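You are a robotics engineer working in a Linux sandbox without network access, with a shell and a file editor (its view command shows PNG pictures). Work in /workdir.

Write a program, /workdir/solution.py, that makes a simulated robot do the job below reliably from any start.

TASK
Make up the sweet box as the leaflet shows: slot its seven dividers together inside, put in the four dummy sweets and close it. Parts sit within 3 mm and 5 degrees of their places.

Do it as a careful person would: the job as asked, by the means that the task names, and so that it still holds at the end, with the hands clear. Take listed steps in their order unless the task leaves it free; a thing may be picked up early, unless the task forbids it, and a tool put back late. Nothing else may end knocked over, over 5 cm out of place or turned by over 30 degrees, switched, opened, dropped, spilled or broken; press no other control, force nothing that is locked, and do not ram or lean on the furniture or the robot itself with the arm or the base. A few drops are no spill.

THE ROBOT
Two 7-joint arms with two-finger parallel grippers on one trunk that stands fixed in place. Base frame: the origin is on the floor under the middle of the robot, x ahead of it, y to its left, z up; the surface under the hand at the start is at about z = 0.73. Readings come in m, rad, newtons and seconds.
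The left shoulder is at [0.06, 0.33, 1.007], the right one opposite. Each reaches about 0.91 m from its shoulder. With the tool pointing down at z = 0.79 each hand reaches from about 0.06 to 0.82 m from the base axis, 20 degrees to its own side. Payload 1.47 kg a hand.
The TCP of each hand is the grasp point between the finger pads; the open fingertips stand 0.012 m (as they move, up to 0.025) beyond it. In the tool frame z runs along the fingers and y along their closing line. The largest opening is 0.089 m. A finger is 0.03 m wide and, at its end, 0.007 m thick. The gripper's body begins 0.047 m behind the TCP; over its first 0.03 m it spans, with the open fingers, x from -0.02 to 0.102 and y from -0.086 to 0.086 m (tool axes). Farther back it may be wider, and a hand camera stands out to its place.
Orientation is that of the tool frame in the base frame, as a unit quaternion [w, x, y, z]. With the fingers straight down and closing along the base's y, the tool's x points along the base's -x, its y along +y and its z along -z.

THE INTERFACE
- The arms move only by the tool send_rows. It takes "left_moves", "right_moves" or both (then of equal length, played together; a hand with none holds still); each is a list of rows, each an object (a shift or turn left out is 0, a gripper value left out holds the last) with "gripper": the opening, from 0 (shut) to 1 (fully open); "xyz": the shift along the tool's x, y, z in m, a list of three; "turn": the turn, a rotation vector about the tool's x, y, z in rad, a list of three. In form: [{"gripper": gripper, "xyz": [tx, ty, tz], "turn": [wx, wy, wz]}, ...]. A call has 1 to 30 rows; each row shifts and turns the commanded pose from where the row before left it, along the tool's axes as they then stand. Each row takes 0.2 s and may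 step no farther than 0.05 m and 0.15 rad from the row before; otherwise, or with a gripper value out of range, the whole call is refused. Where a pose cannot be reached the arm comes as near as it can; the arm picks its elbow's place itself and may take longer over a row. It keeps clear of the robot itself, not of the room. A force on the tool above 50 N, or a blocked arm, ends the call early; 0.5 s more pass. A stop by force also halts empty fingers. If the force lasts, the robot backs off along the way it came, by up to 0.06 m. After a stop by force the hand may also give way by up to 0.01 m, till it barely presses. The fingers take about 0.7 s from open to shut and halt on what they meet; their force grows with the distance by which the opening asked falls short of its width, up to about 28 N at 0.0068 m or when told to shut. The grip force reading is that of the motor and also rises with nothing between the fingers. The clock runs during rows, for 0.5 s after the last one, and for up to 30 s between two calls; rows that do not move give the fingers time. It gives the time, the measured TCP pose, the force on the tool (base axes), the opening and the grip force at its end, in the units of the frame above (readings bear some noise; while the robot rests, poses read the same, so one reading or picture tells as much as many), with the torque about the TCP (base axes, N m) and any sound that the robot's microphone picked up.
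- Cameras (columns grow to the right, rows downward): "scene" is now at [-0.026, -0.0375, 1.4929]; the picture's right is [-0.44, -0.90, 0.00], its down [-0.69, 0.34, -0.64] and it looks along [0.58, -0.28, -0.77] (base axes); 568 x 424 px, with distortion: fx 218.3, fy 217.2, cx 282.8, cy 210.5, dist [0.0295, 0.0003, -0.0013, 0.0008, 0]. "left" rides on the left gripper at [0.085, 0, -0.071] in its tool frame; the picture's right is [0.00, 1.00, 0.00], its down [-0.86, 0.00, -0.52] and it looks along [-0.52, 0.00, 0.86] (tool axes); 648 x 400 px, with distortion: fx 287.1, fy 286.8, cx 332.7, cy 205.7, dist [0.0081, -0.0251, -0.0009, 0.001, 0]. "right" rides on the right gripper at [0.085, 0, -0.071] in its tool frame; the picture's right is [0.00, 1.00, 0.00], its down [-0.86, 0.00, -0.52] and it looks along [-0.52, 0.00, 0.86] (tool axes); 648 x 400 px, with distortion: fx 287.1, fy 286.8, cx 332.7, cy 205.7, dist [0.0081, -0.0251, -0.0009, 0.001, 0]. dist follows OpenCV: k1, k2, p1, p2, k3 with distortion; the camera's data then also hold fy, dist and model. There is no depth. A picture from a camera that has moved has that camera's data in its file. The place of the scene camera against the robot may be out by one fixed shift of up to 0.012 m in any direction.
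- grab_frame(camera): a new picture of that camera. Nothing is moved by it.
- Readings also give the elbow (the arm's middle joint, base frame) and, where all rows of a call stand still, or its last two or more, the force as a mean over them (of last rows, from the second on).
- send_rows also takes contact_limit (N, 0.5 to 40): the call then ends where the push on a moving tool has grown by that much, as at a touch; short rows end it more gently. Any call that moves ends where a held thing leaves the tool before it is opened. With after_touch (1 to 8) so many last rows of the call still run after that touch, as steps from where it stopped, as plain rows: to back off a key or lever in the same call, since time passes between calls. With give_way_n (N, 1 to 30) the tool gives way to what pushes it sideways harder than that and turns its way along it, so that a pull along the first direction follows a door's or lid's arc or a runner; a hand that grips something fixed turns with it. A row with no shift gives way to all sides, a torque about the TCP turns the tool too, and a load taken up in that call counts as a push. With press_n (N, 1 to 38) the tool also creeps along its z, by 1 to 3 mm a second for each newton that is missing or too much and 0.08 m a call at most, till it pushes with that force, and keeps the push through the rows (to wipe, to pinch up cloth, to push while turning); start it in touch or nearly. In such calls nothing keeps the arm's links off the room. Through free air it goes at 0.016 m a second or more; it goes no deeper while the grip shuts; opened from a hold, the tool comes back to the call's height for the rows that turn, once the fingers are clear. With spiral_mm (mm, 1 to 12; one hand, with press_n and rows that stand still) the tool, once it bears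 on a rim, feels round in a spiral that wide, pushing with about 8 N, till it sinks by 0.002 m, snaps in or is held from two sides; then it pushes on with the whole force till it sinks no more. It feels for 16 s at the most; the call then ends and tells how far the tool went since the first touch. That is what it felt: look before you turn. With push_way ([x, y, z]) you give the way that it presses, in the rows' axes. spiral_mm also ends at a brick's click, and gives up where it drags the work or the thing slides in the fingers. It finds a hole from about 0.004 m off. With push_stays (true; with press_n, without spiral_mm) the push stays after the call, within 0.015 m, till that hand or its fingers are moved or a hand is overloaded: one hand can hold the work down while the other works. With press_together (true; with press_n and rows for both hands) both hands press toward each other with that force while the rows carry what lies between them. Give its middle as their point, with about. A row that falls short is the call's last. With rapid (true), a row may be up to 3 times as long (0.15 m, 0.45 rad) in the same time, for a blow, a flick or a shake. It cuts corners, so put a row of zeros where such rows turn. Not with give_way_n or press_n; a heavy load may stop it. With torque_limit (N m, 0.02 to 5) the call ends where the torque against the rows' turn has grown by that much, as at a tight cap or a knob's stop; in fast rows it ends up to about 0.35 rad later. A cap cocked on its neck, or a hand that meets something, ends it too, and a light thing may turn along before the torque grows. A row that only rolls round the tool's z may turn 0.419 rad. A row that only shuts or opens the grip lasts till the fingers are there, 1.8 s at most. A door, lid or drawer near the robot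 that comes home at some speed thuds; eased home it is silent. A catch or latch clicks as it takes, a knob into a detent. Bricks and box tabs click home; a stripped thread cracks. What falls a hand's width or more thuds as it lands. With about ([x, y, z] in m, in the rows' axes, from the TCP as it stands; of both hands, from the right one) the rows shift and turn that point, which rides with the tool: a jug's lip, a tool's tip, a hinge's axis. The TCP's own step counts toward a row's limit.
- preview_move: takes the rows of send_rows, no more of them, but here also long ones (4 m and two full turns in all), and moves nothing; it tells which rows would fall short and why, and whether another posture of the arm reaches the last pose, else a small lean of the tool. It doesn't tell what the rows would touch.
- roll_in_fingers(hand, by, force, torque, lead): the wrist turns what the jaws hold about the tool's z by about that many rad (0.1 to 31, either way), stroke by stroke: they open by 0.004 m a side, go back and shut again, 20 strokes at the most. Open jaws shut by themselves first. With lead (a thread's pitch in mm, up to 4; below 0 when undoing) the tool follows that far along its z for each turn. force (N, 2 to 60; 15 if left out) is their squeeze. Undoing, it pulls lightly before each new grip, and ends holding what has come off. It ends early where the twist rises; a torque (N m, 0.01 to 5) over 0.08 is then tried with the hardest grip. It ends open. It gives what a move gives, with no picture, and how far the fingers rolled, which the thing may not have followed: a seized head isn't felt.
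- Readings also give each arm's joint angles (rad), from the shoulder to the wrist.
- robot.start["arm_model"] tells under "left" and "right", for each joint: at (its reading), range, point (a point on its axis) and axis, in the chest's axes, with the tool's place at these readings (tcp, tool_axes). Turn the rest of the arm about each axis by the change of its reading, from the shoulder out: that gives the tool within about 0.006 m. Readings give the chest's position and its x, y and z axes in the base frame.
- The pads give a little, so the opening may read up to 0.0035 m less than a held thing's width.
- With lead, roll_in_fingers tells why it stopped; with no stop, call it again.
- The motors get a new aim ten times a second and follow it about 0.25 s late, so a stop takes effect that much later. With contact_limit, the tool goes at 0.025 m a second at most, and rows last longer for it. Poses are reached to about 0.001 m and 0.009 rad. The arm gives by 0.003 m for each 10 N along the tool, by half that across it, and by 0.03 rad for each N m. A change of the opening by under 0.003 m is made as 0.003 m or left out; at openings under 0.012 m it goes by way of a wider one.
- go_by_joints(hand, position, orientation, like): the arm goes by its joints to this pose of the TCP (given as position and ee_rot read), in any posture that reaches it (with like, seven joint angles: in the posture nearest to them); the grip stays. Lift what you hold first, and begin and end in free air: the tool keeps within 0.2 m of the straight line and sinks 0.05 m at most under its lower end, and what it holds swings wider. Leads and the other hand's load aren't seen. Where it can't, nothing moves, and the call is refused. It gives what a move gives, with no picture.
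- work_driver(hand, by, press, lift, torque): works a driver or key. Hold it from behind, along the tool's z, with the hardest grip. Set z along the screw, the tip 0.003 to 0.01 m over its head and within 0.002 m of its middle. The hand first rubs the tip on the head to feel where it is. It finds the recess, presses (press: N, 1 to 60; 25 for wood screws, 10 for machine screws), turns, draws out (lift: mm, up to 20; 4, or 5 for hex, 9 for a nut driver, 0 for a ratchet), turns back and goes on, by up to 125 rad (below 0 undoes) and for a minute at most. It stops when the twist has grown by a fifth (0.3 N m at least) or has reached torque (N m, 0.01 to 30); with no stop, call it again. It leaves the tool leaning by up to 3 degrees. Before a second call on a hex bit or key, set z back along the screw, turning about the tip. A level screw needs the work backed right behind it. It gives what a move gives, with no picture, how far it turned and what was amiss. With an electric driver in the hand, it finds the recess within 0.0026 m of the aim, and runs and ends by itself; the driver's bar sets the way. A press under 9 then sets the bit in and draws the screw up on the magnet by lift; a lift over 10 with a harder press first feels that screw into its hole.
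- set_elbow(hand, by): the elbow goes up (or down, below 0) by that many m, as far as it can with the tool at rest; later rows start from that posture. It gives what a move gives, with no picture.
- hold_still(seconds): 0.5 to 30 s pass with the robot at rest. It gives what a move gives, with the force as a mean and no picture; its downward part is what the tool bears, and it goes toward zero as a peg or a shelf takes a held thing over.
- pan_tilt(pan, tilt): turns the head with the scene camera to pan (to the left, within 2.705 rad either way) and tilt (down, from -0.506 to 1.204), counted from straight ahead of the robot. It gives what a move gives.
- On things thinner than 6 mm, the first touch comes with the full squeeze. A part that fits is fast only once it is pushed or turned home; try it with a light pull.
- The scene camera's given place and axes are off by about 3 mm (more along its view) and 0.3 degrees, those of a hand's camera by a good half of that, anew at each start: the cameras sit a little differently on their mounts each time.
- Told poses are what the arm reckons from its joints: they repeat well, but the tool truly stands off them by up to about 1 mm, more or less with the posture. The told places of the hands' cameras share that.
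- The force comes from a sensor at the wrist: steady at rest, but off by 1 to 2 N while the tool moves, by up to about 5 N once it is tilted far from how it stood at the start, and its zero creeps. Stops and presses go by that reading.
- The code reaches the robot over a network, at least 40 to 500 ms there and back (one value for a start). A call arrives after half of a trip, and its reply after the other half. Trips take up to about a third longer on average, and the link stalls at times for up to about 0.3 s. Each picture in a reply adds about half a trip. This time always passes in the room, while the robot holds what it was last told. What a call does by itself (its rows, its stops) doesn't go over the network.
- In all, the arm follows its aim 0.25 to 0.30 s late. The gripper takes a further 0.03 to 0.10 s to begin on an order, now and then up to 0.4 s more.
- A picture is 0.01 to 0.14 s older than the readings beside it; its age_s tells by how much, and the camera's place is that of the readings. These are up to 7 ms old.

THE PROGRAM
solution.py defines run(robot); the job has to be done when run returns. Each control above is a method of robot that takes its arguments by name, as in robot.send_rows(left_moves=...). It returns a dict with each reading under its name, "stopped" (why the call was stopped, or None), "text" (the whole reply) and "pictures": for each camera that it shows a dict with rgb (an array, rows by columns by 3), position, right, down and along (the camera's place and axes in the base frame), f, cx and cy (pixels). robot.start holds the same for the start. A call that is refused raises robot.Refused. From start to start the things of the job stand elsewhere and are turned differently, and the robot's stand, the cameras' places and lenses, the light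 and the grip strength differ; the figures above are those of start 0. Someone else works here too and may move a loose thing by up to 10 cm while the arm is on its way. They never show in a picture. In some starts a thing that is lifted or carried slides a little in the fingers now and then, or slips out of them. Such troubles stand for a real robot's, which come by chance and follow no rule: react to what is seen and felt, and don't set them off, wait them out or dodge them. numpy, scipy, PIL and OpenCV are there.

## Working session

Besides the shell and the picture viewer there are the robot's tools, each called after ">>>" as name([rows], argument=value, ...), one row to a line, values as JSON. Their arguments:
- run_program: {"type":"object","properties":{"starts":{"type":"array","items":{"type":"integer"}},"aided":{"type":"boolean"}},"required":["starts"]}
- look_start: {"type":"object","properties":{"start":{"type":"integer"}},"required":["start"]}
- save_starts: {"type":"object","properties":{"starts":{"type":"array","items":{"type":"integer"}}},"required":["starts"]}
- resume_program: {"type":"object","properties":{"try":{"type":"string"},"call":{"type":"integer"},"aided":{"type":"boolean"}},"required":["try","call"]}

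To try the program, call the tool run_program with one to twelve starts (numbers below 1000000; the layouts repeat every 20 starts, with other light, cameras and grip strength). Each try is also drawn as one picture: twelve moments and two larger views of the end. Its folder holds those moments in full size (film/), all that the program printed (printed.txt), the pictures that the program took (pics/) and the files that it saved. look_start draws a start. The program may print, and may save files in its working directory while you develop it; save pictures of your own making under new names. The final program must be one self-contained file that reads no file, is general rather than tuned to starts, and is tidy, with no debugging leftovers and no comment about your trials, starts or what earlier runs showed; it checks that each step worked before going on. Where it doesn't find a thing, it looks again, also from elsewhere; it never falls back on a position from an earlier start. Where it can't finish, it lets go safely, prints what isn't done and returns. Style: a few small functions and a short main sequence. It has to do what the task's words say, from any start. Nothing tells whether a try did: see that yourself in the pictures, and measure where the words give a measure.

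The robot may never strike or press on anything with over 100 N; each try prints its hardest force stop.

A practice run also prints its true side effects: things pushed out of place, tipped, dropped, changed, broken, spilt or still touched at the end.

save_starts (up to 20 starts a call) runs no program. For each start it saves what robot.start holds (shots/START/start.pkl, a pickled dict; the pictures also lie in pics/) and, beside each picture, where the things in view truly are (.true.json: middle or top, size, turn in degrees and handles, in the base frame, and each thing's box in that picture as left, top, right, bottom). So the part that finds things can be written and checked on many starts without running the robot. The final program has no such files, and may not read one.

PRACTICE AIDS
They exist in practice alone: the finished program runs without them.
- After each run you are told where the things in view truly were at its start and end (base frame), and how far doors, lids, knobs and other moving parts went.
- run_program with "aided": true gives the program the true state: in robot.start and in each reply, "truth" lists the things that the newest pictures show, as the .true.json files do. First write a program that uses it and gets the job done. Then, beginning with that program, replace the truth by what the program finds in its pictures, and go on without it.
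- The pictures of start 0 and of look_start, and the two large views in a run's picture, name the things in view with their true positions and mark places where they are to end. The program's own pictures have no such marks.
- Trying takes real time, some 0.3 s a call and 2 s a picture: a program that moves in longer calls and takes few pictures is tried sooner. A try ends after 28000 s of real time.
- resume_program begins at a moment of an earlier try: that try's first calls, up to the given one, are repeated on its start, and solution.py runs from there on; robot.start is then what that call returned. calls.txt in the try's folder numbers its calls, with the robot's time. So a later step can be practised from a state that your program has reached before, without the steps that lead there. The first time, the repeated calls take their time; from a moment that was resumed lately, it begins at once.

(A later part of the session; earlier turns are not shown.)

```bash
cd /workdir/dev; ls; cat build.sh; wc -l a_see.py b_act.py c_dev.py; cat a_see.py
```

```text
a_see.py
b_act.py
base.py
build.sh
bundle.py
bundle_x.pkl
c_dev.py
core0.py
d.py
d1.py
d_drop.py
dbg.py
ed.py
events.py
ex1.py
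ex10.py
ex2.py
ex3.py
ex4.py
ex5.py
ex6.py
ex7.py
ex8.py
ex9.py
geo.py
mont.py
show.py
spy.py
summ.py
t1.py
t10.py
t11.py
t12.py
t13.py
t14.py
t15.py
t2.py
t3.py
t4.py
t5.py
t6.py
t7.py
t8.py
t9.py
#!/bin/sh
cd /workdir/dev
if [ "$1" = final ]; then cat a_see.py b_act.py > ../solution.py; else cat a_see.py b_act.py c_dev.py $1 > ../solution.py; fi
python -m pyflakes ../solution.py 2>/dev/null | head
  449 a_see.py
  508 b_act.py
   72 c_dev.py
 1029 total
"""Makes up the sweet box: three long dividers, four short ones, four dummy sweets, the lid."""
from collections import Counter
from dataclasses import dataclass
from itertools import product

import cv2
import numpy as np
from numpy.linalg import inv, norm
from scipy.spatial import ConvexHull
from scipy.spatial.transform import Rotation

# ---------------------------------------------------------------- poses (4 x 4 matrices, metres, degrees)


def shift(x=0.0, y=0.0, z=0.0):
    pose = np.eye(4)
    pose[:3, 3] = x, y, z
    return pose


def turn(axis, degrees):
    pose = np.eye(4)
    pose[:3, :3] = Rotation.from_euler(axis, degrees, degrees=True).as_matrix()
    return pose


def frame(origin, x_axis, z_axis):
    pose = shift(*origin)
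    pose[:3, :3] = Rotation.from_matrix(np.c_[x_axis, np.cross(z_axis, x_axis), z_axis]).as_matrix()
    return pose


def nudge(steps):
    """Poses from rows of a shift and a rotation vector."""
    poses = np.tile(np.eye(4), (len(steps), 1, 1))
    poses[:, :3, 3] = steps[:, :3]
    poses[:, :3, :3] = Rotation.from_rotvec(steps[:, 3:]).as_matrix()
    return poses


def difference(start, end):
    """Shift and rotation vector that lead from start to end, in the axes of start."""
    step = inv(start) @ end
    return np.r_[step[:3, 3], Rotation.from_matrix(step[:3, :3]).as_rotvec()]


def spread(x, y, z, about_x, about_y, about_z):
    """An uncertainty of a pose, from millimetres and degrees."""
    return np.r_[np.array([x, y, z]) / 1000, np.radians([about_x, about_y, about_z])] + 1e-6


def carry(pose, points):
    return points @ pose[..., :3, :3].swapaxes(-1, -2) + pose[..., None, :3, 3]


def ramp(value, zero, one):
    return np.clip((value - zero) / (one - zero), 0, 1)


# ---------------------------------------------------------------- shapes of the things


def block(x, y, z):
    """Corners of a block in mm: each side is a (low, high) pair, or a half size."""
    return np.array(list(product(*[side if np.ndim(side) else (-side, side) for side in (x, y, z)]))) / 1000


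def drum(*rings):
    """Corners of a round body from (radius, height) pairs in mm."""
    angles = np.arange(20) * np.pi / 10
    return np.array([[r * np.cos(a), r * np.sin(a), z] for r, z in rings for a in angles]) / 1000


def depth_in(corners, points):
    """How deep points lie in the convex body with these corners (below zero: outside)."""
    planes = ConvexHull(corners).equations
    return -(points @ planes[:, :3].T + planes[:, 3]).max(-1)


def skin(corners, count):
    """Evenly strewn points on a convex body, each with its normal scaled by the area it stands for."""
    hull = ConvexHull(corners)
    a, b, c = corners[hull.simplices].swapaxes(0, 1)
    area = np.cumsum(norm(np.cross(b - a, c - a), axis=1)) / 2
    k = np.arange(count) + 0.5
    face = np.searchsorted(area, k / count * area[-1])
    weights = k[:, None] * [0.7549, 0.5698] % 1
    weights = np.where(weights.sum(1, keepdims=True) > 1, 1 - weights, weights)
    points = a[face] + weights[:, :1] * (b - a)[face] + weights[:, 1:] * (c - a)[face]
    return points, hull.equations[face, :3] * area[-1] / count


def fingertip(width):
    """How far the fingertips stand beyond the TCP at this opening."""
    return np.sqrt(0.0547 ** 2 - (width / 2 - 0.0094) ** 2) - 0.0296


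def finger_blocks(width):
    """Tip, root and linkage of both fingers, in the tool frame."""
    tip, pad = 1000 * fingertip(width), 500 * width
    parts = [block(15.3, (pad, pad + 8), (tip - 25, tip)), block(15.3, (pad, pad + 14), (tip - 50, tip - 25)),
             np.r_[block(17, (pad + 3, pad + 26), (tip - 50, tip - 44)), block(17, (15, 62), (-50, -47))]]
    return [part * [1, side, 1] for part in parts for side in (-1, 1)]


@dataclass(eq=False)
class Grip:
    """A way to hold a thing. With a final one it can be put in its place."""
    tool: np.ndarray
    span: float
    opening: float
    squeeze: float
    cost: float
    final: bool


def grip(tips, x_axis, z_axis, span, opening, cost=0.0, final=False, pitch=0):
    """A grip from where the fingertips lie on the thing, its width there and the opening to come with (mm)."""
    tool = frame(np.array(tips) / 1000, x_axis, z_axis) @ turn("y", pitch) @ shift(z=-fingertip(span / 1000))
    return Grip(tool, span / 1000, opening / 1000, (span - 6) / 1000 * (span > 18), cost, final)


@dataclass(eq=False)
class Kind:
    """What a thing looks like and how it is handled.

    solids: coloured convex bodies (later ones cover earlier ones); outlines: those that have sharp edges;
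    rests: how it may lie, the usual way first; lean: how far it may tilt from these; spins: turns that leave it
    as it is; play: how far it may be from where the fingers took it; slots: points in a divider's slots.
    """
    name: str
    solids: list
    outlines: list
    rests: tuple = ()
    lean: float = 1
    spins: tuple = (0, 180)
    grips: tuple = ()
    play: tuple = ()
    slots: tuple = ()

    def __post_init__(self):
        self.corners = self.outlines[0][1]
        points, normals = skin(self.corners, 1500)
        self.walls = points[abs(normals[:, 2]) < 0.9 * norm(normals, axis=1)]
        self.patches = []
        for k, (colour, corners, count) in enumerate(self.solids):
            points, normals = skin(corners, count)
            bare = np.ones(count, bool)
            for other, (_, cover, _) in enumerate(self.solids):
                bare &= depth_in(cover, points) < (-1e-4 if other > k else 1e-4)
            self.patches.append((colour, points[bare], normals[bare]))


@dataclass(eq=False)
class Thing:
    kind: Kind
    pose: np.ndarray


TABLE_Z = 0.73
BOARD_Z = TABLE_Z + 0.009
OPEN = 0.0888
X, Y, Z = np.eye(3)


def rest(height, roll=0):
    return shift(z=height) @ turn("x", roll)


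def divider(name, length, depth, slots):
    plate = block(length / 2, 1, 12)
    rests = [rest(BOARD_Z + z, roll) for z in (0.012, 0.002, 0.028) for roll in (0, 45, 90, 90, 135)]
    grips = [grip((x, 0, 12 - depth), X, -Z, 2, 20, x / 20, final=True) for x in (0, 22)]
    grips += [grip((22, 0, -4), X, Z, 2, 20, 3)]
    return Kind(name, [("gold", plate, 90)], [("gold", plate)], rests, 12, (0, 180), grips,
                (3, 0.5, 0.5, 0.2, 0.3, 0.3), np.array(slots) / 1000)


def pinches(pose):
    """Grips on the long edges of a divider that lies or leans at this pose, with the closing line level."""
    down = -pose[2, :3] * (0, 1, 1) / norm(pose[2, 1:3])
    _, flat, steep = abs(down)
    span = 24 * flat + 2 * steep
    return [grip(x * X + (12 * steep + 4) * down, X, down, span, span + 10, 3 + x / 50 + 8 * steep ** 2)
            for x in (22, 34) if steep < 0.9]


def sweet(colour):
    cup, cap = drum((12.1, -13.75), (13.75, -0.75)), drum((12.3, -0.75), (12.3, 10.6), (11.4, 12.8), (9.2, 13.75))
    rests = [rest(BOARD_Z + z, roll) for z in (0.012, 0.005, 0.04) for roll in (0, 90, 180)]
    grips = [grip((0, 0, 5.75 + abs(pitch) / 15), X, -Z, 24.5, 44, abs(pitch) / 15, True, pitch) for pitch in PITCHES]
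    grips += [grip((0, 0, -5 - abs(pitch) / 15), X, Z, 26, 44, 3 + abs(pitch) / 15, False, pitch) for pitch in PITCHES]
    grips += [grip((0, 0, 9.5), X, -Z, 24.5, 33, 1.5, True)]
    grips += [grip((7, 0, -14), side * Z, X, 27, 44, 3) for side in (-1, 1)]
    return Kind(colour + " sweet", [("brown", cup, 60), (colour, np.r_[cap, drum((12.3, -2))], 50)],
                [("sweet", np.r_[cup, cap]), (colour, cap)], rests, 1, range(0, 360, 15), grips,
                (1, 0.5, 2.5, 0.5, 1, 0))


PITCHES = (0, -15, 15, -30, 30)
LONG = divider("long divider", 175, 11, [(x, 0, 7) for x in (-51, -17, 17, 51)])
SHORT = divider("short divider", 132, 8, [(x, 0, -7) for x in (-34, 0, 34)])
BLUE, GREEN = sweet("blue"), sweet("green")
DIVIDERS, SWEETS = (LONG, SHORT), (BLUE, GREEN)
NECK = block(90.5, 69.4, (-18, 0))
BOX = Kind("box", [("wood", block(120, 100, (-33.1, -33)), 200), ("maroon", block(94, 73, (-33, -18)), 200),
                   ("white", NECK, 150)], [("white", NECK)], [rest(BOARD_Z + 0.033)])
LID_BODY, WINDOW = block(94, 73, (-22, 0)), block(77, 56, (-0.01, 0))
LID = Kind("lid", [("maroon", LID_BODY, 400), ("glass", WINDOW, 80), ("gold", block(8, 73, (0, 0.5)), 30)],
           [("maroon", LID_BODY), ("glass", WINDOW)], [rest(BOARD_Z + 0.022)],
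           grips=[grip((0, 0, 4), X, -Z, 18, 44, final=True)], play=(3, 1, 3, 1, 2, 1.5))
SHEET = carry(turn("y", 30), block((0, 1), 210, (0, 306)))
SHEET_FOOT = carry(turn("y", 30), block((0, 1), 210, (0, 130)))
LEAFLET = Kind("leaflet", [("bare", block((-60, 0), 260, (0, 0.1)), 80), ("bare", block((0, 120), (210, 260), (0, 0.1)), 30),
                           ("bare", block((0, 120), (-260, -210), (0, 0.1)), 30), ("print", SHEET_FOOT, 120)],
               [("print", SHEET)], [rest(TABLE_Z)])

CAMERA = frame((0.08515, 0, -0.07072), (0, 1, 0), (-0.51712, 0, 0.85591))
FINGERS = Kind("open fingers", [], [
    ("black", carry(inv(CAMERA), np.r_[block(15.21, (44.95 * side, 46 * side), (-14, 10.78)),
                                       block(14.62, (46 * side, 52.37 * side), (-14, 10.33))])) for side in (-1, 1)])


# ---------------------------------------------------------------- seeing

WOOD_HUE, TABLE_HUE = (0.165, -0.3), (-0.21, -0.2)
CONTRAST = {"gold": (0, 0.74, -1), "maroon": (1, -1.5, 0.4), "glass": (-1, 1.5, -0.4), "white": (0, 0, 1),
            "black": (-0.3, -0.4, -0.3), "blue": (-1, 0, 1), "green": (-1, 1, 0), "print": (1, 0, 0),
            "sweet": ((-0.3, -0.7, 0), (-1, 0, 1), (-1, 1, 0), (1, -1, 0))}


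def balance(colours):
    """Gains that take a camera's cast and exposure out, from colours seen on the table and its wooden board."""
    logs = np.log(colours + 6)
    hues = logs[:, ::2] - logs[:, 1:2]
    casts = np.array(list(product(np.arange(-0.16, 0.17, 0.01), repeat=2)))
    wood, table = (norm(hues - hue - casts[:, None], axis=2) < 0.04 for hue in (WOOD_HUE, TABLE_HUE))
    best = np.argmax(np.sqrt(wood.sum(1)) + np.sqrt(table.sum(1)))
    level = np.median(np.r_[colours[wood[best], 1], colours[table[best], 1] * 1.25, 120])
    return np.float32(np.exp(np.insert(-casts[best], 1, 0)) * 120 / level)


def colour_maps(rgb):
    """For each colour of the job, how well each pixel has it (0 to 1)."""
    r, g, b = np.log(rgb + 6).transpose(2, 0, 1)
    red, blue, light = r - g, b - g, rgb.max(2)
    maps = {"gold": ramp(-blue - 1.2 * red, 0.18, 0.3) * ramp(red, -0.02, 0.08),
            "maroon": ramp(red + blue, 0.24, 0.4) * ramp(red, 0.1, 0.25),
            "white": ramp(np.hypot(red - 0.03, blue + 0.04), 0.2, 0.1) * ramp(light, 40, 55),
            "black": ramp(light, 75, 50),
            "wood": ramp(np.hypot(red - WOOD_HUE[0], blue - WOOD_HUE[1]), 0.16, 0.08),
            "table": ramp(np.hypot(red - TABLE_HUE[0], blue - TABLE_HUE[1]), 0.18, 0.1),
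            "blue": ramp(blue - red, 0.25, 0.5) * ramp(blue, 0.05, 0.2),
            "green": ramp(-red, 0.35, 0.55) * ramp(-blue, 0.1, 0.3)}
    maps["brown"] = ramp(red + blue, -0.04, 0.04) * ramp(red + blue, 0.45, 0.3) * ramp(red, 0.12, 0.22)
    maps["sweet"] = np.minimum(maps["brown"] + maps["blue"] + maps["green"] + ramp(light, 65, 45), 1)
    maps["glass"] = 1 - maps["maroon"]
    maps["bare"] = np.maximum(maps["table"], maps["wood"])
    maps["print"] = 1 - maps["bare"]
    return maps


def sample(image, pixels):
    pixels = np.float32(pixels)
    return cv2.remap(image, pixels[..., 0], pixels[..., 1], cv2.INTER_LINEAR)


class View:
    """A picture, its camera, and which of its pixels may be trusted."""

    def __init__(self, picture, correction=np.eye(4), gains=None):
        self.told = frame(picture["position"], picture["right"], picture["along"])
        self.camera = self.told @ correction
        self.focal = np.array([picture["f"], picture.get("fy", picture["f"])])
        self.centre = np.array([picture["cx"], picture["cy"]])
        self.lens = picture.get("dist", [0] * 5)
        rgb = cv2.GaussianBlur(np.float32(picture["rgb"]), (0, 0), 0.7)
        if gains is None:
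            table = self.pixels(shift(z=BOARD_Z), np.mgrid[0.32:0.75:0.012, -0.5:0.4:0.012, 0:1].reshape(3, -1).T)
            colours = sample(rgb, table[None])[0]
            gains = balance(colours[colours.min(1) > 20])
        self.gains, self.rgb = gains, rgb * gains
        self.maps = colour_maps(self.rgb)
        self.seen = np.ones(self.rgb.shape[:2], np.float32)

    def distort(self, xy):
        k1, k2, p1, p2, k3 = self.lens
        xy2 = np.minimum(xy * xy, 1.6)
        r2 = xy2[..., :1] + xy2[..., 1:]
        skew = 2 * xy[..., :1] * xy[..., 1:] * [p1, p2] + (r2 + 2 * xy2) * [p2, p1]
        return xy * (1 + r2 * (k1 + r2 * (k2 + r2 * k3))) + skew

    def rays(self, pose, points):
        local = carry(inv(self.camera) @ pose, points)
        return local[..., :2] / np.maximum(local[..., 2:], 0.005)

    def pixels(self, pose, points):
        return self.distort(self.rays(pose, points)) * self.focal + self.centre

    def ground(self, pixels, heights):
        """The points at these heights that the pixels show."""
        xy = (pixels - self.centre) / self.focal
        way = np.c_[2 * xy - self.distort(xy), np.ones(len(xy))] @ self.camera[:3, :3].T
        return self.camera[:3, 3] + way * ((heights - self.camera[2, 3]) / np.minimum(way[:, 2], -0.05))[:, None]

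    def outline(self, pose, corners, count=90):
        """Points along the outline of a convex body, their pixels and the outward directions there."""
        rays = self.rays(pose, corners)
        ring = cv2.convexHull(np.float32(rays), returnPoints=False)[:, 0]
        ring = np.r_[ring, ring[0]]
        run = np.r_[0, np.cumsum(norm(np.diff(rays[ring], axis=0), axis=1) ** 0.7)]
        at = np.interp((np.arange(count) + 0.5) / count * run[-1], run, np.arange(len(ring)))
        side = np.diff(corners[ring], axis=0)[at.astype(int)]
        points = corners[ring][at.astype(int)] + side * (0.04 + 0.92 * (at % 1))[:, None]
        pixels = self.pixels(pose, points)
        along = self.pixels(pose, points + side * 0.01) - pixels
        return points, pixels, along[:, ::-1] * [1, -1] / (norm(along, axis=1, keepdims=True) + 1e-9)

    def hide(self, pose, corners, margin=2):
        """Takes what a known body covers out of account."""
        _, pixels, outward = self.outline(pose, corners)
        rim = np.r_[pixels + margin * outward, self.pixels(pose, corners)]
        cv2.fillConvexPoly(self.seen, cv2.convexHull(np.int32(np.clip(rim, -5000, 5000).round())), 0)

    def edges(self, colour, pixels, outward, reach):
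        """How far out from each pixel the colour ends, whether it does, and whether that place is in sight."""
        steps = np.arange(-reach - 3, reach + 3.1, 0.5)
        lines = pixels[:, None] + steps[:, None] * outward[:, None]
        tint, seen = sample(self.maps[colour], lines), sample(self.seen, lines) > 0.99
        deeper = sample(self.maps[colour], lines - 2 * outward[:, None])
        level = sample(self.rgb, lines) @ np.atleast_2d(CONTRAST[colour]).T
        drop = (np.maximum(tint, deeper)[:, :-8] - tint[:, 8:]) * (seen[:, :-8] & seen[:, 8:])
        sharp = np.maximum(level[:, 2:-6] - level[:, 6:-2], 0).max(2)
        strength = ramp(drop, 0.15, 0.5) * sharp * np.exp(-0.5 * (steps[4:-4] / reach) ** 2)
        rows, best = np.arange(len(pixels)), strength[:, 2:-2].argmax(1) + 2
        best += np.argmax([sharp[rows, best + k] for k in (-1, 0, 1)], axis=0) - 1
        a, b, c = (sharp[rows, best + k] for k in (-1, 0, 1))
        offset = steps[best + 4] + np.clip(0.25 * (a - c) / np.minimum(a - 2 * b + c, -1e-3), -0.5, 0.5)
        middle = len(steps) // 2
        return offset, strength[rows, best] > 3, seen[:, middle - 4:middle + 5].all(1)


def fit(views, kind, guess, doubt):
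    """The pose near the guess at which the kind's outlines lie on the pictures' edges, and the share that do."""
    pose = guess
    probes = nudge(np.eye(6) * 1e-5)
    far = 2 * doubt[:2].max() * views[0].focal[0] / max(norm(guess[:3, 3] - views[0].camera[:3, 3]), 0.1)
    for reach in np.geomspace(np.clip(far, 3, 30), 2, 7):
        slopes, offsets, found, in_sight = [], [], [], []
        for (colour, corners), view in product(kind.outlines, views):
            points, pixels, outward = view.outline(pose, corners)
            offset, edge, seen = view.edges(colour, pixels, outward, reach)
            slopes.append((((view.pixels(pose @ probes, points) - pixels) * outward).sum(-1).T * 1e5)[edge])
            offsets.append(offset[edge])
            found.append(edge & seen & (abs(offset) < 1.5))
            in_sight.append(seen)
        slopes, offsets, step = np.concatenate(slopes), np.concatenate(offsets), np.zeros(6)
        for width in (reach / 2, reach / 4, reach / 4):
            weighted = slopes.T * (0.25 / (width ** 2 + (offsets - slopes @ step) ** 2))
            step = np.linalg.solve(weighted @ slopes + np.diag(doubt ** -2),
                                   weighted @ offsets + difference(pose, guess) / doubt ** 2)
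        pose = pose @ nudge(step[None])[0]
    found, in_sight = (np.reshape(marks, (len(kind.outlines), -1)).sum(1) for marks in (found, in_sight))
    return pose, max(found / np.maximum(in_sight, 30))


def likeness(views, kind, poses):
    """For each pose, the area of the kind's skin that has the right colour less that which has a wrong one."""
    total = np.zeros(len(poses))
    for view in views:
        eye = carry(inv(poses), view.camera[None, :3, 3])[:, 0]
        for colour, points, normals in kind.patches:
            facing = np.maximum(eye @ normals.T - (points * normals).sum(1), 0) / norm(eye, axis=1, keepdims=True)
            total += (facing * sample((2 * view.maps[colour] - 1) * view.seen, view.pixels(poses, points))).sum(1)
    return total / len(views)


def search(views, kind, rests, area):
    """The pose in the area (a middle and a radius) that is most like the kind, or None.

    Guesses put a point of the kind on a pixel of its colour; the best of them are varied ever less.
    """
    rng, poses = np.random.default_rng(0), []
    for view, (colour, points, _) in product(views, kind.patches):
        pixels = np.argwhere(view.maps[colour] * view.seen > 0.7)[:, ::-1]
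        pixels = pixels[norm(view.ground(pixels, BOARD_Z + 0.015)[:, :2] - area[0], axis=1) < area[1]]
        if len(pixels) > 10:
            count = 2400 // len(views)
            guesses = nudge(rng.uniform(0, 2 * np.pi, (count, 1)) * [0, 0, 0, 0, 0, 1]) @ rng.choice(rests, count)
            anchors = carry(guesses, rng.choice(points, (count, 1)))[:, 0]
            guesses[:, :3, 3] += view.ground(rng.choice(pixels, count), anchors[:, 2]) - anchors
            poses.extend(guesses)
    if not poses:
        return None, 0
    poses, size, sway = np.array(poses), norm(kind.corners, axis=1).max(), len(rests) > 1
    for scale in (1, 0.7, 0.5, 0.3, 0.2, 0.1):
        poses = poses[np.argsort(-likeness(views, kind, poses))]
        apart = np.unique((poses[:, :3, 3] / (0.3 * size * scale)).round(), axis=0, return_index=True)[1]
        best = np.repeat(poses[np.sort(apart)[:int(4 + 40 * scale)]], 20, axis=0)
        change = rng.normal(size=(len(best), 6)) * (rng.random((len(best), 6)) < 0.6) * scale
        change[::20] = 0
        change = nudge(change * spread(150 * size, 150 * size, 6 * sway, kind.lean * sway, kind.lean * sway, 8))
        poses = best.copy()
        poses[:, :3, :3] = change[:, :3, :3] @ best[:, :3, :3]
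        poses[:, :3, 3] += change[:, :3, 3]
    scores = likeness(views, kind, poses)
    return poses[scores.argmax()], scores.max()


def levelled(kind, pose):
    """The pose of a thing that stands on the board or the table, freed of the small errors of a fit."""
    for ground in (BOARD_Z, TABLE_Z):
        height = ground - kind.corners[:, 2].min()
        if pose[2, 2] > np.cos(np.radians(4)) and -0.0045 < pose[2, 3] - height < 0.006:
            return frame((*pose[:2, 3], height), (*pose[:2, 0], 0), Z)
    return pose


def with_slots_in_place(views, kind, pose):
    """A divider's pose or that pose turned over, whichever has its slots where the pictures show them."""
    def marks(candidate):
        lines = kind.slots[:, None] + np.linspace(-0.005, 0.005, 11)[:, None] * X
        pixels = [view.pixels(candidate, lines) for view in views]
        return sum(np.ptp(sample(view.rgb, at), axis=1).sum(1) @ sample(view.seen, at).min(1)
                   for view, at in zip(views, pixels))
    return max((pose, pose @ turn("x", 180)), key=marks) if kind in DIVIDERS else pose


def survey(views, kinds, area):
    """The things of these kinds in the area: first those that stand as they should, then those that don't."""
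    things, masks = [], [view.seen for view in views]
    for usual in (True, False):
        for view, mask in zip(views, masks):
            view.seen = mask.copy()
            for thing in things:
                view.hide(thing.pose, thing.kind.corners)
        for _ in range(8):
            pose, score, kind = max((search(views, kind, kind.rests[:1] if usual else kind.rests, area) + (kind,)
                                     for kind in kinds), key=lambda found: found[1])
            if score < 0.02 * sum(norm(normals, axis=1).sum() for _, _, normals in kind.patches):
                break
            lean = 1 if usual else kind.lean
            pose, share = fit(views, kind, pose, spread(3, 3, 3, lean, lean, lean + 2))
            twice = kind in SWEETS and any(norm((thing.pose - pose)[:3, 3]) < 0.02 for thing in things)
            if share > (0.8 if usual else 0.45 if kind in SWEETS else 0.55) and not twice:
                things.append(Thing(kind, pose if pose[2, 2] > 0.95 else with_slots_in_place(views, kind, pose)))
            for view in views:
                view.hide(pose, kind.corners)
    return things
```

```bash
cd /workdir/dev; cat b_act.py
```

```text
# ---------------------------------------------------------------- moving

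SAFE_Z, LOOK_Z = 0.845, 0.95
HOME_JOINTS = [0.27, -0.744, -0.538, 2.482, -0.358, 1.346, -1.62]
GRIPPER_BODY = [block((-20, 102), 86, (-77, -47)), block((-45, 102), 70, (-250, -77))]


class Mishap(Exception):
    """A step did not work."""


def crowding(tool, width, points):
    """A cost for the gripper's nearness to these points: none from 5 mm on."""
    points = carry(inv(tool), points[norm(points - tool[:3, 3], axis=1) < 0.25])
    depth = max(depth_in(part, points).max(initial=-1) for part in finger_blocks(width) + GRIPPER_BODY)
    return min(max(depth / 0.005 + 1, 0) ** 2 * 2, 20)


class Hand:
    """One arm with its gripper and camera. hold is the pose of the thing it carries, in the tool frame."""

    def __init__(self, robot, side, readings):
        self.robot, self.side, self.readings = robot, side, readings
        self.sign = 1 if side == "left" else -1
        self.shoulder = np.array([0.06, 0.33 * self.sign, 1.007])
        self.correction, self.gains = np.eye(4), None
        self.grip = self.hold = self.source = None
        self.parked, self.free_x = False, 0.55

    @property
    def pose(self):
        pose = shift(*self.readings[self.side + "_position"])
        pose[:3, :3] = Rotation.from_quat(np.roll(self.readings[self.side + "_ee_rot"], -1)).as_matrix()
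        return pose

    @property
    def width(self):
        return self.readings[self.side + "_gripper_width"]

    def upright(self, point, twist):
        """Fingers down at the point; the wrist's twist runs from 0 (camera toward the shoulder) to 300."""
        x, y = point[:2] - self.shoulder[:2]
        return shift(*point) @ turn("z", np.degrees(np.arctan2(y, x)) + self.sign * twist) @ turn("y", 180)

    def twist(self, tool):
        halfway = (tool[:3, 2] - Z) / (norm(tool[:3, 2] - Z) + 1e-9)
        x_down = tool[:3, 0] - 2 * (tool[:3, 0] @ halfway) * halfway
        x, y, _ = self.upright(tool[:3, 3] - 0.247 * tool[:3, 2], 150)[:3, :3].T @ x_down
        return 150 - self.sign * np.degrees(np.arctan2(y, x))

    def strain(self, tool):
        """A cost for this pose of the tool: small where the arm takes it with ease, over 5 where it cannot."""
        wrist = tool[:3, 3] - 0.247 * tool[:3, 2] - self.shoulder
        along = wrist @ tool[:3, 2]
        stretch = np.hypot(along, norm(wrist - along * tool[:3, 2]) - 0.076)
        reach = np.exp((stretch - 0.622) / 0.008) + np.exp((0.24 - norm(wrist)) / 0.02)
        twist = self.twist(tool)
        return reach + np.exp((-5 - twist) / 10) + (twist / 200) ** 4 + 2 * (1 + tool[2, 2]) ** 2

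    def rows(self, poses, step=0.04):
        rows = []
        for start, end in zip((self.pose, *poses), poses):
            way, rotation = np.split(difference(start, end), 2)
            count = int(max(norm(way) / step, norm(rotation) / 0.12) + 0.98)
            rows += [{"xyz": Rotation.from_rotvec(-rotation * k / count).apply(way / count).tolist(),
                      "turn": (rotation / count).tolist()} for k in range(count)]
        return rows

    def send(self, rows, **options):
        """Runs the rows and tells whether a touch ended them."""
        self.parked = False
        for first in range(0, len(rows), 30):
            reply = self.robot.send_rows(**{self.side + "_moves": rows[first:first + 30]}, **options)
            self.readings.update(reply)
            if reply["stopped"]:
                if "as was asked" not in reply["stopped"]:
                    raise Mishap(reply["stopped"])
                return True
        return False

    def is_at(self, goal):
        error = difference(self.pose, goal)
        return norm(error[:3]) < 0.006 and norm(error[3:]) < 0.05

    def move(self, *poses):
        self.send(self.rows(poses))
        if not self.is_at(poses[-1]):
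            raise Mishap(f"the {self.side} arm falls short")

    def feel(self, goal, force):
        """Goes slowly toward the goal till the tool touches something."""
        return self.send(self.rows([goal], 0.004), contact_limit=force)

    def settle(self, goal):
        """Goes to a goal close by as exactly as the arm can."""
        self.move(goal)
        for _ in range(4):
            self.send([{"xyz": [0, 0, 0]}])
            error = difference(self.pose, goal)
            if abs(error[:3]).max() < 0.00055 and abs(error[3:]).max() < 0.0055:
                break
            self.send([{"xyz": (0.8 * error[:3]).tolist(), "turn": (0.8 * error[3:]).tolist()}])

    def jump(self, goal):
        """Goes to the goal by the joints, in the posture nearest to that of rest."""
        orientation = np.roll(Rotation.from_matrix(goal[:3, :3]).as_quat(), 1)
        reply = self.robot.go_by_joints(hand=self.side, position=goal[:3, 3].tolist(),
                                        orientation=orientation.tolist(), like=HOME_JOINTS)
        self.readings.update(reply)
        if reply["stopped"]:
            raise Mishap(reply["stopped"])

    def travel(self, goal):
        """Goes to the goal above the things, turning only well before the leaflet and within the wrist's range."""
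        start, end = (shift(z=max(SAFE_Z - pose[2, 3], 0)) @ pose for pose in (self.pose, goal))
        first, last = (shift(x=min(self.free_x - pose[0, 3], 0)) @ pose for pose in (start, end))
        middle = self.upright((first + last)[:3, 3] / 2, (self.twist(first) + self.twist(last)) / 2)
        self.send(self.rows([start, first, middle, last]))
        if not self.is_at(last):
            self.jump(last)
        self.move(end, goal)

    def park(self):
        home = shift(0.33, 0.45 * self.sign, 1.0) @ turn("z", 90 * self.sign) @ turn("y", 180)
        if not self.parked:
            if self.gains is not None:
                self.travel(home)
            self.jump(home)
        self.parked = True

    def open(self, width):
        self.grip = None
        if abs(width - self.width) > 0.002:
            self.send([{"gripper": min(width / OPEN, 1)}])

    def holds(self):
        return (self.grip is not None and self.readings[self.side + "_grip_force"] > 8
                and self.grip.squeeze + 0.001 < self.width < self.grip.span + 0.003)

    def take(self, grip, pose):
        """Shuts on the thing at this pose; the fingers centre it and square it to their pads."""
        self.send([{"gripper": grip.squeeze / OPEN}])
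        self.send([{"xyz": [0, 0, 0]}])
        self.grip, error = grip, difference(pose @ grip.tool, self.pose)
        self.hold = inv(grip.tool @ nudge(error[None] * [1, 0, 1, 0, 1, 0])[0])
        if not self.holds():
            raise Mishap("the fingers shut on nothing")

    def look(self):
        self.send([{"xyz": [0, 0, 0]}])
        view = View(self.robot.grab_frame(camera=self.side)["pictures"][self.side], self.correction, self.gains)
        for part in finger_blocks(self.width):
            view.hide(self.pose, part)
        return view

    def calibrate(self):
        """Takes the camera's colours from the table and its true place from the open fingers."""
        self.open(OPEN)
        self.send([{"xyz": [0, 0, 0]}])
        view = View(self.robot.grab_frame(camera=self.side)["pictures"][self.side])
        fingers, share = fit([view], FINGERS, view.told, spread(2, 2, 3, 0.2, 0.2, 0.2))
        if share < 0.3:
            raise Mishap("the fingers do not show in the hand's camera")
        self.correction, self.gains = inv(fingers) @ view.told, view.gains


# ---------------------------------------------------------------- the job


def place(x, y, z, yaw=0):
    """A part's place in the box, from mm; x runs along the box, z up from its rim."""
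    return shift(x / 1000, y / 1000, z / 1000) @ turn("z", yaw)


STEPS = ([(LONG, place(0, y, -18)) for y in (-34, 0, 34)]
         + [(SHORT, place(x, 0, -18, 90)) for x in (-17, 17, -51, 51)]
         + [(BLUE, place(34 * side, -17 * side, -16.25, 90)) for side in (-1, 1)]
         + [(GREEN, place(34 * side, 17 * side, -16.25, 90)) for side in (-1, 1)]
         + [(LID, place(0, 0, 4))])
AROUND = [(-0.1, 0.2), (0.1, 0.42), (0.22, -0.38), (-0.1, -0.2), (0, -0.45), (-0.1, 0.42), (0.3, 0.38)]
LOOKOUTS = {DIVIDERS: [(0.035, 0.235), (0, 0), (0.15, 0.02), (0.2, 0.22), (0.13, -0.2)] + AROUND,
            SWEETS: [(0.15, 0.02), (0.13, -0.2), (0.2, 0.22), (0, 0), (0.035, 0.235)] + AROUND}
TRIES = 10
HOVER = shift(z=0.035)
MEETING = shift(0.44, 0.06, 0.88)


class Job:
    """The two hands and what is known of the things: the large ones, the loose parts and those in place."""

    def __init__(self, robot):
        self.robot, readings = robot, dict(robot.start)
        self.hands = [Hand(robot, side, readings) for side in ("left", "right")]
        self.large, self.stock, self.done = {}, [], []
        self.scene_error, self.trouble = np.eye(4), MEETING[:2, 3]
        self.rng, self.mishaps = np.random.default_rng(1), 0

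    @property
    def box(self):
        return self.large[BOX].pose

    def other(self, hand):
        return self.hands[hand is self.hands[0]]

    def travel(self, hand, goal):
        self.other(hand).park()
        hand.travel(goal)

    def known(self):
        return [*self.large.values(), *self.stock, *(Thing(kind, self.box @ at) for kind, at in self.done)]

    def is_in_box(self, thing):
        return (abs((inv(self.box) @ thing.pose)[:2, 3]) < (0.094, 0.073)).all()

    def walls(self, but=None):
        return np.concatenate([carry(thing.pose, thing.kind.walls) for thing in self.known() if thing is not but])

    # ---- finding

    def overview(self):
        """Finds the box, the lid and the leaflet with the head's camera, the arms out of its way."""
        for hand in self.hands:
            hand.park()
        for pan in (None, -0.2, -0.6, 0.2):
            if pan is not None:
                self.robot.pan_tilt(pan=pan, tilt=0.9)
            view = View(self.robot.grab_frame(camera="scene")["pictures"]["scene"])
            for kind, radius, least in ((BOX, 0.35, 0.75), (LID, 0.7, 0.55), (LEAFLET, 0.5, 0.25)):
                pose, _ = search([view], kind, kind.rests, ((0.55, -0.05), radius))
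                if pose is None:
                    continue
                pose, share = fit([view], kind, pose, spread(10, 10, 1, 0.2, 0.2, 5))
                if kind is BOX and pose[1, 0] < 0:
                    pose = pose @ turn("z", 180)
                pose = levelled(kind, self.scene_error @ pose)
                if share > least and (kind not in self.large or norm((pose - self.large[kind].pose)[:2, 3]) > 0.012):
                    self.large[kind] = Thing(kind, pose)
            if len(self.large) == 3:
                for hand in self.hands:
                    hand.free_x = self.large[LEAFLET].pose[0, 3] - 0.08
                return
        raise Mishap("the box, its lid and the leaflet are not all in sight")

    def measure_box(self, views, doubt=4):
        pose, share = fit(views, BOX, self.box, spread(doubt, doubt, 1, 0.15, 0.15, doubt / 2))
        if share < 0.6:
            raise Mishap("the box is not where it was")
        self.large[BOX].pose = frame(pose[:3, 3], (*pose[:2, 0], 0), Z)

    def get_ready(self):
        self.overview()
        seen = self.box
        for hand in self.hands:
            self.other(hand).park()
            hand.travel(hand.upright(self.box[:3, 3] + (-0.03, 0.1 * hand.sign, 0.16), 45))
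            hand.calibrate()
            self.measure_box([hand.look()], 10)
        error = shift(*(self.box - seen)[:2, 3])
        self.scene_error = error @ self.scene_error
        for kind in (LID, LEAFLET):
            self.large[kind].pose = error @ self.large[kind].pose

    def look_over(self, spot):
        """Pictures of the spot from three sides."""
        spot = np.array([min(spot[0], self.hands[0].free_x + 0.1), spot[1], LOOK_Z])
        hand = min(self.hands, key=lambda hand: norm(spot - hand.shoulder) + 0.08 * hand.parked)
        while hand.strain(hand.upright(spot, 75)) > 1 and spot[0] > 0.3:
            spot[0] -= 0.02
        hand.open(OPEN)
        views = []
        for twist in (15, 75, 135) + self.rng.uniform(0, 30 * min(self.mishaps, 1), 3):
            self.travel(hand, hand.upright(spot, twist) @ shift(x=0.03))
            views.append(hand.look())
        for kind in (BOX, LID):
            pose, share = fit(views, kind, self.large[kind].pose, spread(5, 5, 1, 0.2, 0.2, 2))
            if share > 0.7 and norm(pose[:2, 3] - spot[:2]) < 0.25:
                self.large[kind].pose = frame(pose[:3, 3], (*pose[:2, 0], 0), Z)
        return views

    def take_stock(self, kind):
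        """Looks over the table, first where something went wrong, till it has the loose parts of this sort."""
        sort = DIVIDERS if kind in DIVIDERS else SWEETS
        wanted = Counter(kind for kind, _ in STEPS[len(self.done):] if kind in sort)
        spots = [self.trouble] * (self.mishaps > 0) + [self.box[:2, 3] + spot for spot in LOOKOUTS[sort]]
        self.stock = []
        for count, spot in enumerate(spots):
            missing = wanted - Counter(thing.kind for thing in self.stock)
            if not missing or count > 3 and kind not in missing:
                break
            views = self.look_over(spot)
            for thing, view in product(self.known(), views):
                if thing.kind in (*sort, LID, LEAFLET):
                    view.hide(thing.pose, thing.kind.corners, 5 if thing.kind is LID else 2)
            for thing in survey(views, list(wanted), (spot, 0.18)):
                self.stock.append(thing if self.is_in_box(thing) else Thing(thing.kind, levelled(thing.kind, thing.pose)))

    # ---- handling

    def seat(self, hand, at, hold):
        """The easiest pose of the tool that has the thing held in its place."""
        return min((self.box @ at @ turn("z", spin) @ inv(hold) for spin in (0, 180)), key=hand.strain)

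    def choose(self, kind, at):
        """The thing of this kind, the hand and the grip that are easiest and keep clearest of all else."""
        options = []
        for thing in (thing for thing in (*self.stock, self.large[LID]) if thing.kind is kind):
            walls, corners = self.walls(but=thing), carry(thing.pose, kind.corners)
            covered = depth_in(np.r_[corners + 0.004 * Z, corners + 0.03 * Z], walls).max() > 0
            for pose in (thing.pose @ turn("z", spin) for spin in kind.spins):
                for grip, hand in product(kind.grips + (pinches(pose) if kind in DIVIDERS else []), self.hands):
                    tool = pose @ grip.tool
                    if tool[2, 2] < -0.7 and hand.strain(tool) < 8:
                        placer, final = (hand, grip) if grip.final else (self.other(hand), kind.grips[0])
                        cost = (grip.cost + hand.strain(tool) + crowding(tool, grip.opening, walls) + 8 * covered
                                + min(placer.strain(self.seat(placer, at, inv(final.tool))), 6 + 20 * grip.final)
                                + 0.3 * hand.parked - 4 * (abs(pose[2, 2]) < 0.99) - 30 * self.is_in_box(thing)
                                + self.rng.random() * self.mishaps / 2)
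                        options.append((cost, thing, pose, hand, grip))
        if not options:
            raise Mishap(f"no {kind.name} is within reach")
        return min(options, key=lambda option: option[0])[1:]

    def pick_up(self, thing, pose, hand, grip):
        self.trouble = pose[:2, 3]
        hand.open(grip.opening)
        self.travel(hand, pose @ grip.tool @ shift(z=-0.045))
        doubt = 6 if thing.kind is LID else 2
        pose, share = fit([hand.look()], thing.kind, pose, spread(doubt, doubt, 1.5, 1, 1, doubt / 2))
        if share < 0.5:
            raise Mishap(f"the {thing.kind.name} is not where it was")
        if not self.is_in_box(thing):
            pose = levelled(thing.kind, pose)
        hand.move(pose @ grip.tool @ shift(z=-0.03))
        hand.feel(pose @ grip.tool, 4)
        if not hand.is_at(pose @ grip.tool):
            raise Mishap("something is in the fingers' way")
        hand.take(grip, pose)
        hand.source = hand.pose
        self.stock = [other for other in self.stock if other is not thing]
        hand.move(shift(z=max(SAFE_Z - hand.pose[2, 3], 0.03)) @ hand.pose)

    def measure_hold(self, hand, kind):
        """Looks where the thing sits in the fingers; gives the picture with the thing hidden."""
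        view = hand.look()
        play = kind.play if hand.grip.final else (3, 2, 3, 6, 3, 2)
        pose, share = fit([view], kind, hand.pose @ hand.hold, spread(*play))
        if not hand.holds() or share < 0.3:
            raise Mishap(f"the {kind.name} is not in the fingers")
        hand.hold = inv(hand.pose) @ pose
        view.hide(pose, kind.corners)
        return view

    def meetings(self, giver, kind, at):
        """Each way for the other hand to take the thing by a final grip: cost, grip, spin and the giver's pose."""
        taker = self.other(giver)
        parts = finger_blocks(giver.width) + GRIPPER_BODY
        giver_skin = np.concatenate([skin(part, 400)[0] for part in parts])
        for spin, grip in product(kind.spins, (grip for grip in kind.grips if grip.final)):
            between = giver.hold @ turn("z", spin) @ grip.tool
            cost = (grip.cost + crowding(between, grip.opening, giver_skin)
                    + taker.strain(self.seat(taker, at, inv(grip.tool))))
            across = (Z - between[:3, 2]) / norm(Z - between[:3, 2])
            pair = frame(giver.hold[:3, 3], np.cross(X, across) / norm(np.cross(X, across)), across)
            for roll, yaw in product(range(0, 360, 45), (-20, 0, 20)):
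                giving = MEETING @ turn("z", yaw) @ turn("x", 90 * giver.sign) @ turn("z", roll) @ inv(pair)
                yield cost + giver.strain(giving) + taker.strain(giving @ between), grip, spin, giving

    def hand_over(self, giver, kind, at):
        """Passes the thing to the other hand, which takes it by its top."""
        taker = self.other(giver)
        self.measure_hold(giver, kind)
        _, grip, spin, giving = min(self.meetings(giver, kind, at), key=lambda option: option[0])
        self.travel(giver, giving)
        giver.settle(giving)
        self.trouble = MEETING[:2, 3]
        self.measure_hold(giver, kind)
        pose = giver.pose @ giver.hold @ turn("z", spin)
        taker.source = taker.upright(giver.source[:3, 3], 90)
        taker.open(grip.opening)
        taker.travel(pose @ grip.tool @ shift(z=-0.12))
        taker.settle(pose @ grip.tool @ shift(z=-0.025))
        if taker.feel(pose @ grip.tool, 5):
            raise Mishap("the hands do not meet")
        taker.settle(pose @ grip.tool)
        taker.take(grip, pose)
        giver.open(giver.grip.opening)
        giver.move(giver.pose @ shift(z=-0.12))
        giver.park()
        return taker

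    def insert(self, hand, kind, at):
        """Lowers the thing into its place, a little to one side or the other if it catches, and lets go."""
        self.travel(hand, HOVER @ self.seat(hand, at, hand.hold))
        self.trouble = self.box[:2, 3]
        for x, y in ((0, 0), (0, 0), (1, 0), (-1, 0), (0, 1), (0, -1), (2, 0), (-2, 0)):
            view = self.measure_hold(hand, kind)
            if kind is not LID:
                self.measure_box([view])
            goal = self.seat(hand, at @ shift(x / 1000, y / 1000), hand.hold)
            hand.move(HOVER @ goal)
            hand.settle(shift(z=0.022 if kind is LID else 0.027 if kind is SHORT else 0.033) @ goal)
            hand.feel(shift(z=-0.003) @ goal, 6 if kind is LID else 4)
            seated = hand.pose[2, 3] - goal[2, 3] < 0.0015 + max(0.006, 0.766 - self.tips_z(hand, goal))
            if seated:
                hand.open(hand.width + 0.012)
            hand.move(HOVER @ goal)
            if seated:
                return
        raise Mishap(f"the {kind.name} does not go into its place")

    @staticmethod
    def tips_z(hand, tool):
        return carry(tool, np.concatenate(finger_blocks(hand.width)))[:, 2].min()

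    def press_home(self, hand, at):
        """Pushes a divider down with the shut fingertips and feels whether its top is level with the others'."""
        goal = self.seat(hand, at, inv(grip((0, 0, 12), X, -Z, 0, 0).tool))
        hand.open(0)
        if hand.parked or norm((hand.pose - goal)[:2, 3]) > 0.04:
            self.travel(hand, HOVER @ goal)
        hand.move(shift(z=0.016) @ goal)
        hand.feel(shift(z=-0.004) @ goal, 5)
        height = hand.pose[2, 3] - goal[2, 3]
        hand.move(HOVER @ goal)
        if not -0.0035 < height < 0.002:
            raise Mishap("the divider does not go down")

    def check_place(self, hand, kind, at):
        """Looks whether the thing sits in its place."""
        view = self.look_into_box(hand, kind, at)
        if kind is not LID:
            self.measure_box([view])
        for other, its_place in self.done * (kind in DIVIDERS):
            view.hide(self.box @ its_place, other.corners, 0)
        pose, share = fit([view], kind, self.box @ at, spread(2, 2, 1, 2, 2, 2))
        error = difference(self.box @ at, pose)
        if share < 0.4 or norm(error[:2]) > 0.003 or abs(error[2]) > 0.003 or norm(error[3:]) > np.radians(5):
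            raise Mishap(f"the {kind.name} does not sit in its place")

    def look_into_box(self, hand, kind, at):
        self.travel(hand, shift(z=0.06) @ self.seat(hand, at, inv(kind.grips[0].tool)))
        hand.open(OPEN)
        return hand.look()

    def fetch_and_insert(self, kind, at):
        thing, pose, hand, grip = self.choose(kind, at)
        if kind is LID:
            self.measure_box([self.look_into_box(hand, kind, at)])
        self.pick_up(thing, pose, hand, grip)
        if not grip.final:
            hand = self.hand_over(hand, kind, at)
        self.insert(hand, kind, at)
        return hand

    def put_in(self, kind, at):
        """One step of the leaflet. A part that a mishap has left in or just over its place is not fetched again."""
        if kind is not LID and (self.mishaps or not any(thing.kind is kind for thing in self.stock)):
            self.take_stock(kind)
        there = [thing for thing in self.stock if thing.kind is kind and thing.pose[2, 2] > 0.98
                 and norm((thing.pose - self.box @ at)[:2, 3]) < 0.005]
        if there and self.mishaps % 2:
            self.stock.remove(there[0])
            hand = min(self.hands, key=lambda hand: hand.strain(self.seat(hand, at, inv(kind.grips[0].tool))))
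        else:
            hand = self.fetch_and_insert(kind, at)
        if kind in DIVIDERS:
            self.press_home(hand, at)
        self.check_place(hand, kind, at)
        self.done.append((kind, at))

    # ---- trouble

    def free_hands(self):
        """Takes the empty hands away, and puts what a hand still holds back where it was taken."""
        for hand in sorted(self.hands, key=Hand.holds):
            if hand.holds():
                hand.travel(shift(z=0.04) @ hand.source)
                hand.settle(shift(z=0.015) @ hand.source)
                hand.feel(hand.source, 4)
            if not hand.parked:
                hand.open(min(hand.width + 0.012, OPEN))
                hand.move(hand.pose @ shift(z=-0.05))
                hand.park()

    def persist(self, step, *arguments):
        """Does a step; after a mishap it frees the hands, looks again and begins the step anew."""
        for self.mishaps in range(TRIES):
            try:
                if self.mishaps:
                    self.free_hands()
                    self.overview()
                return step(*arguments)
            except (Mishap, self.robot.Refused) as mishap:
                reason = mishap
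        raise Mishap(reason)


def run(robot):
    job = Job(robot)
    try:
        job.persist(job.get_ready)
        for kind, at in STEPS:
            job.persist(job.put_in, kind, at)
    except Mishap as mishap:
        print(f"Not done: {', '.join(kind.name for kind, _ in STEPS[len(job.done):])} ({mishap})")
    job.persist(job.free_hands)
```

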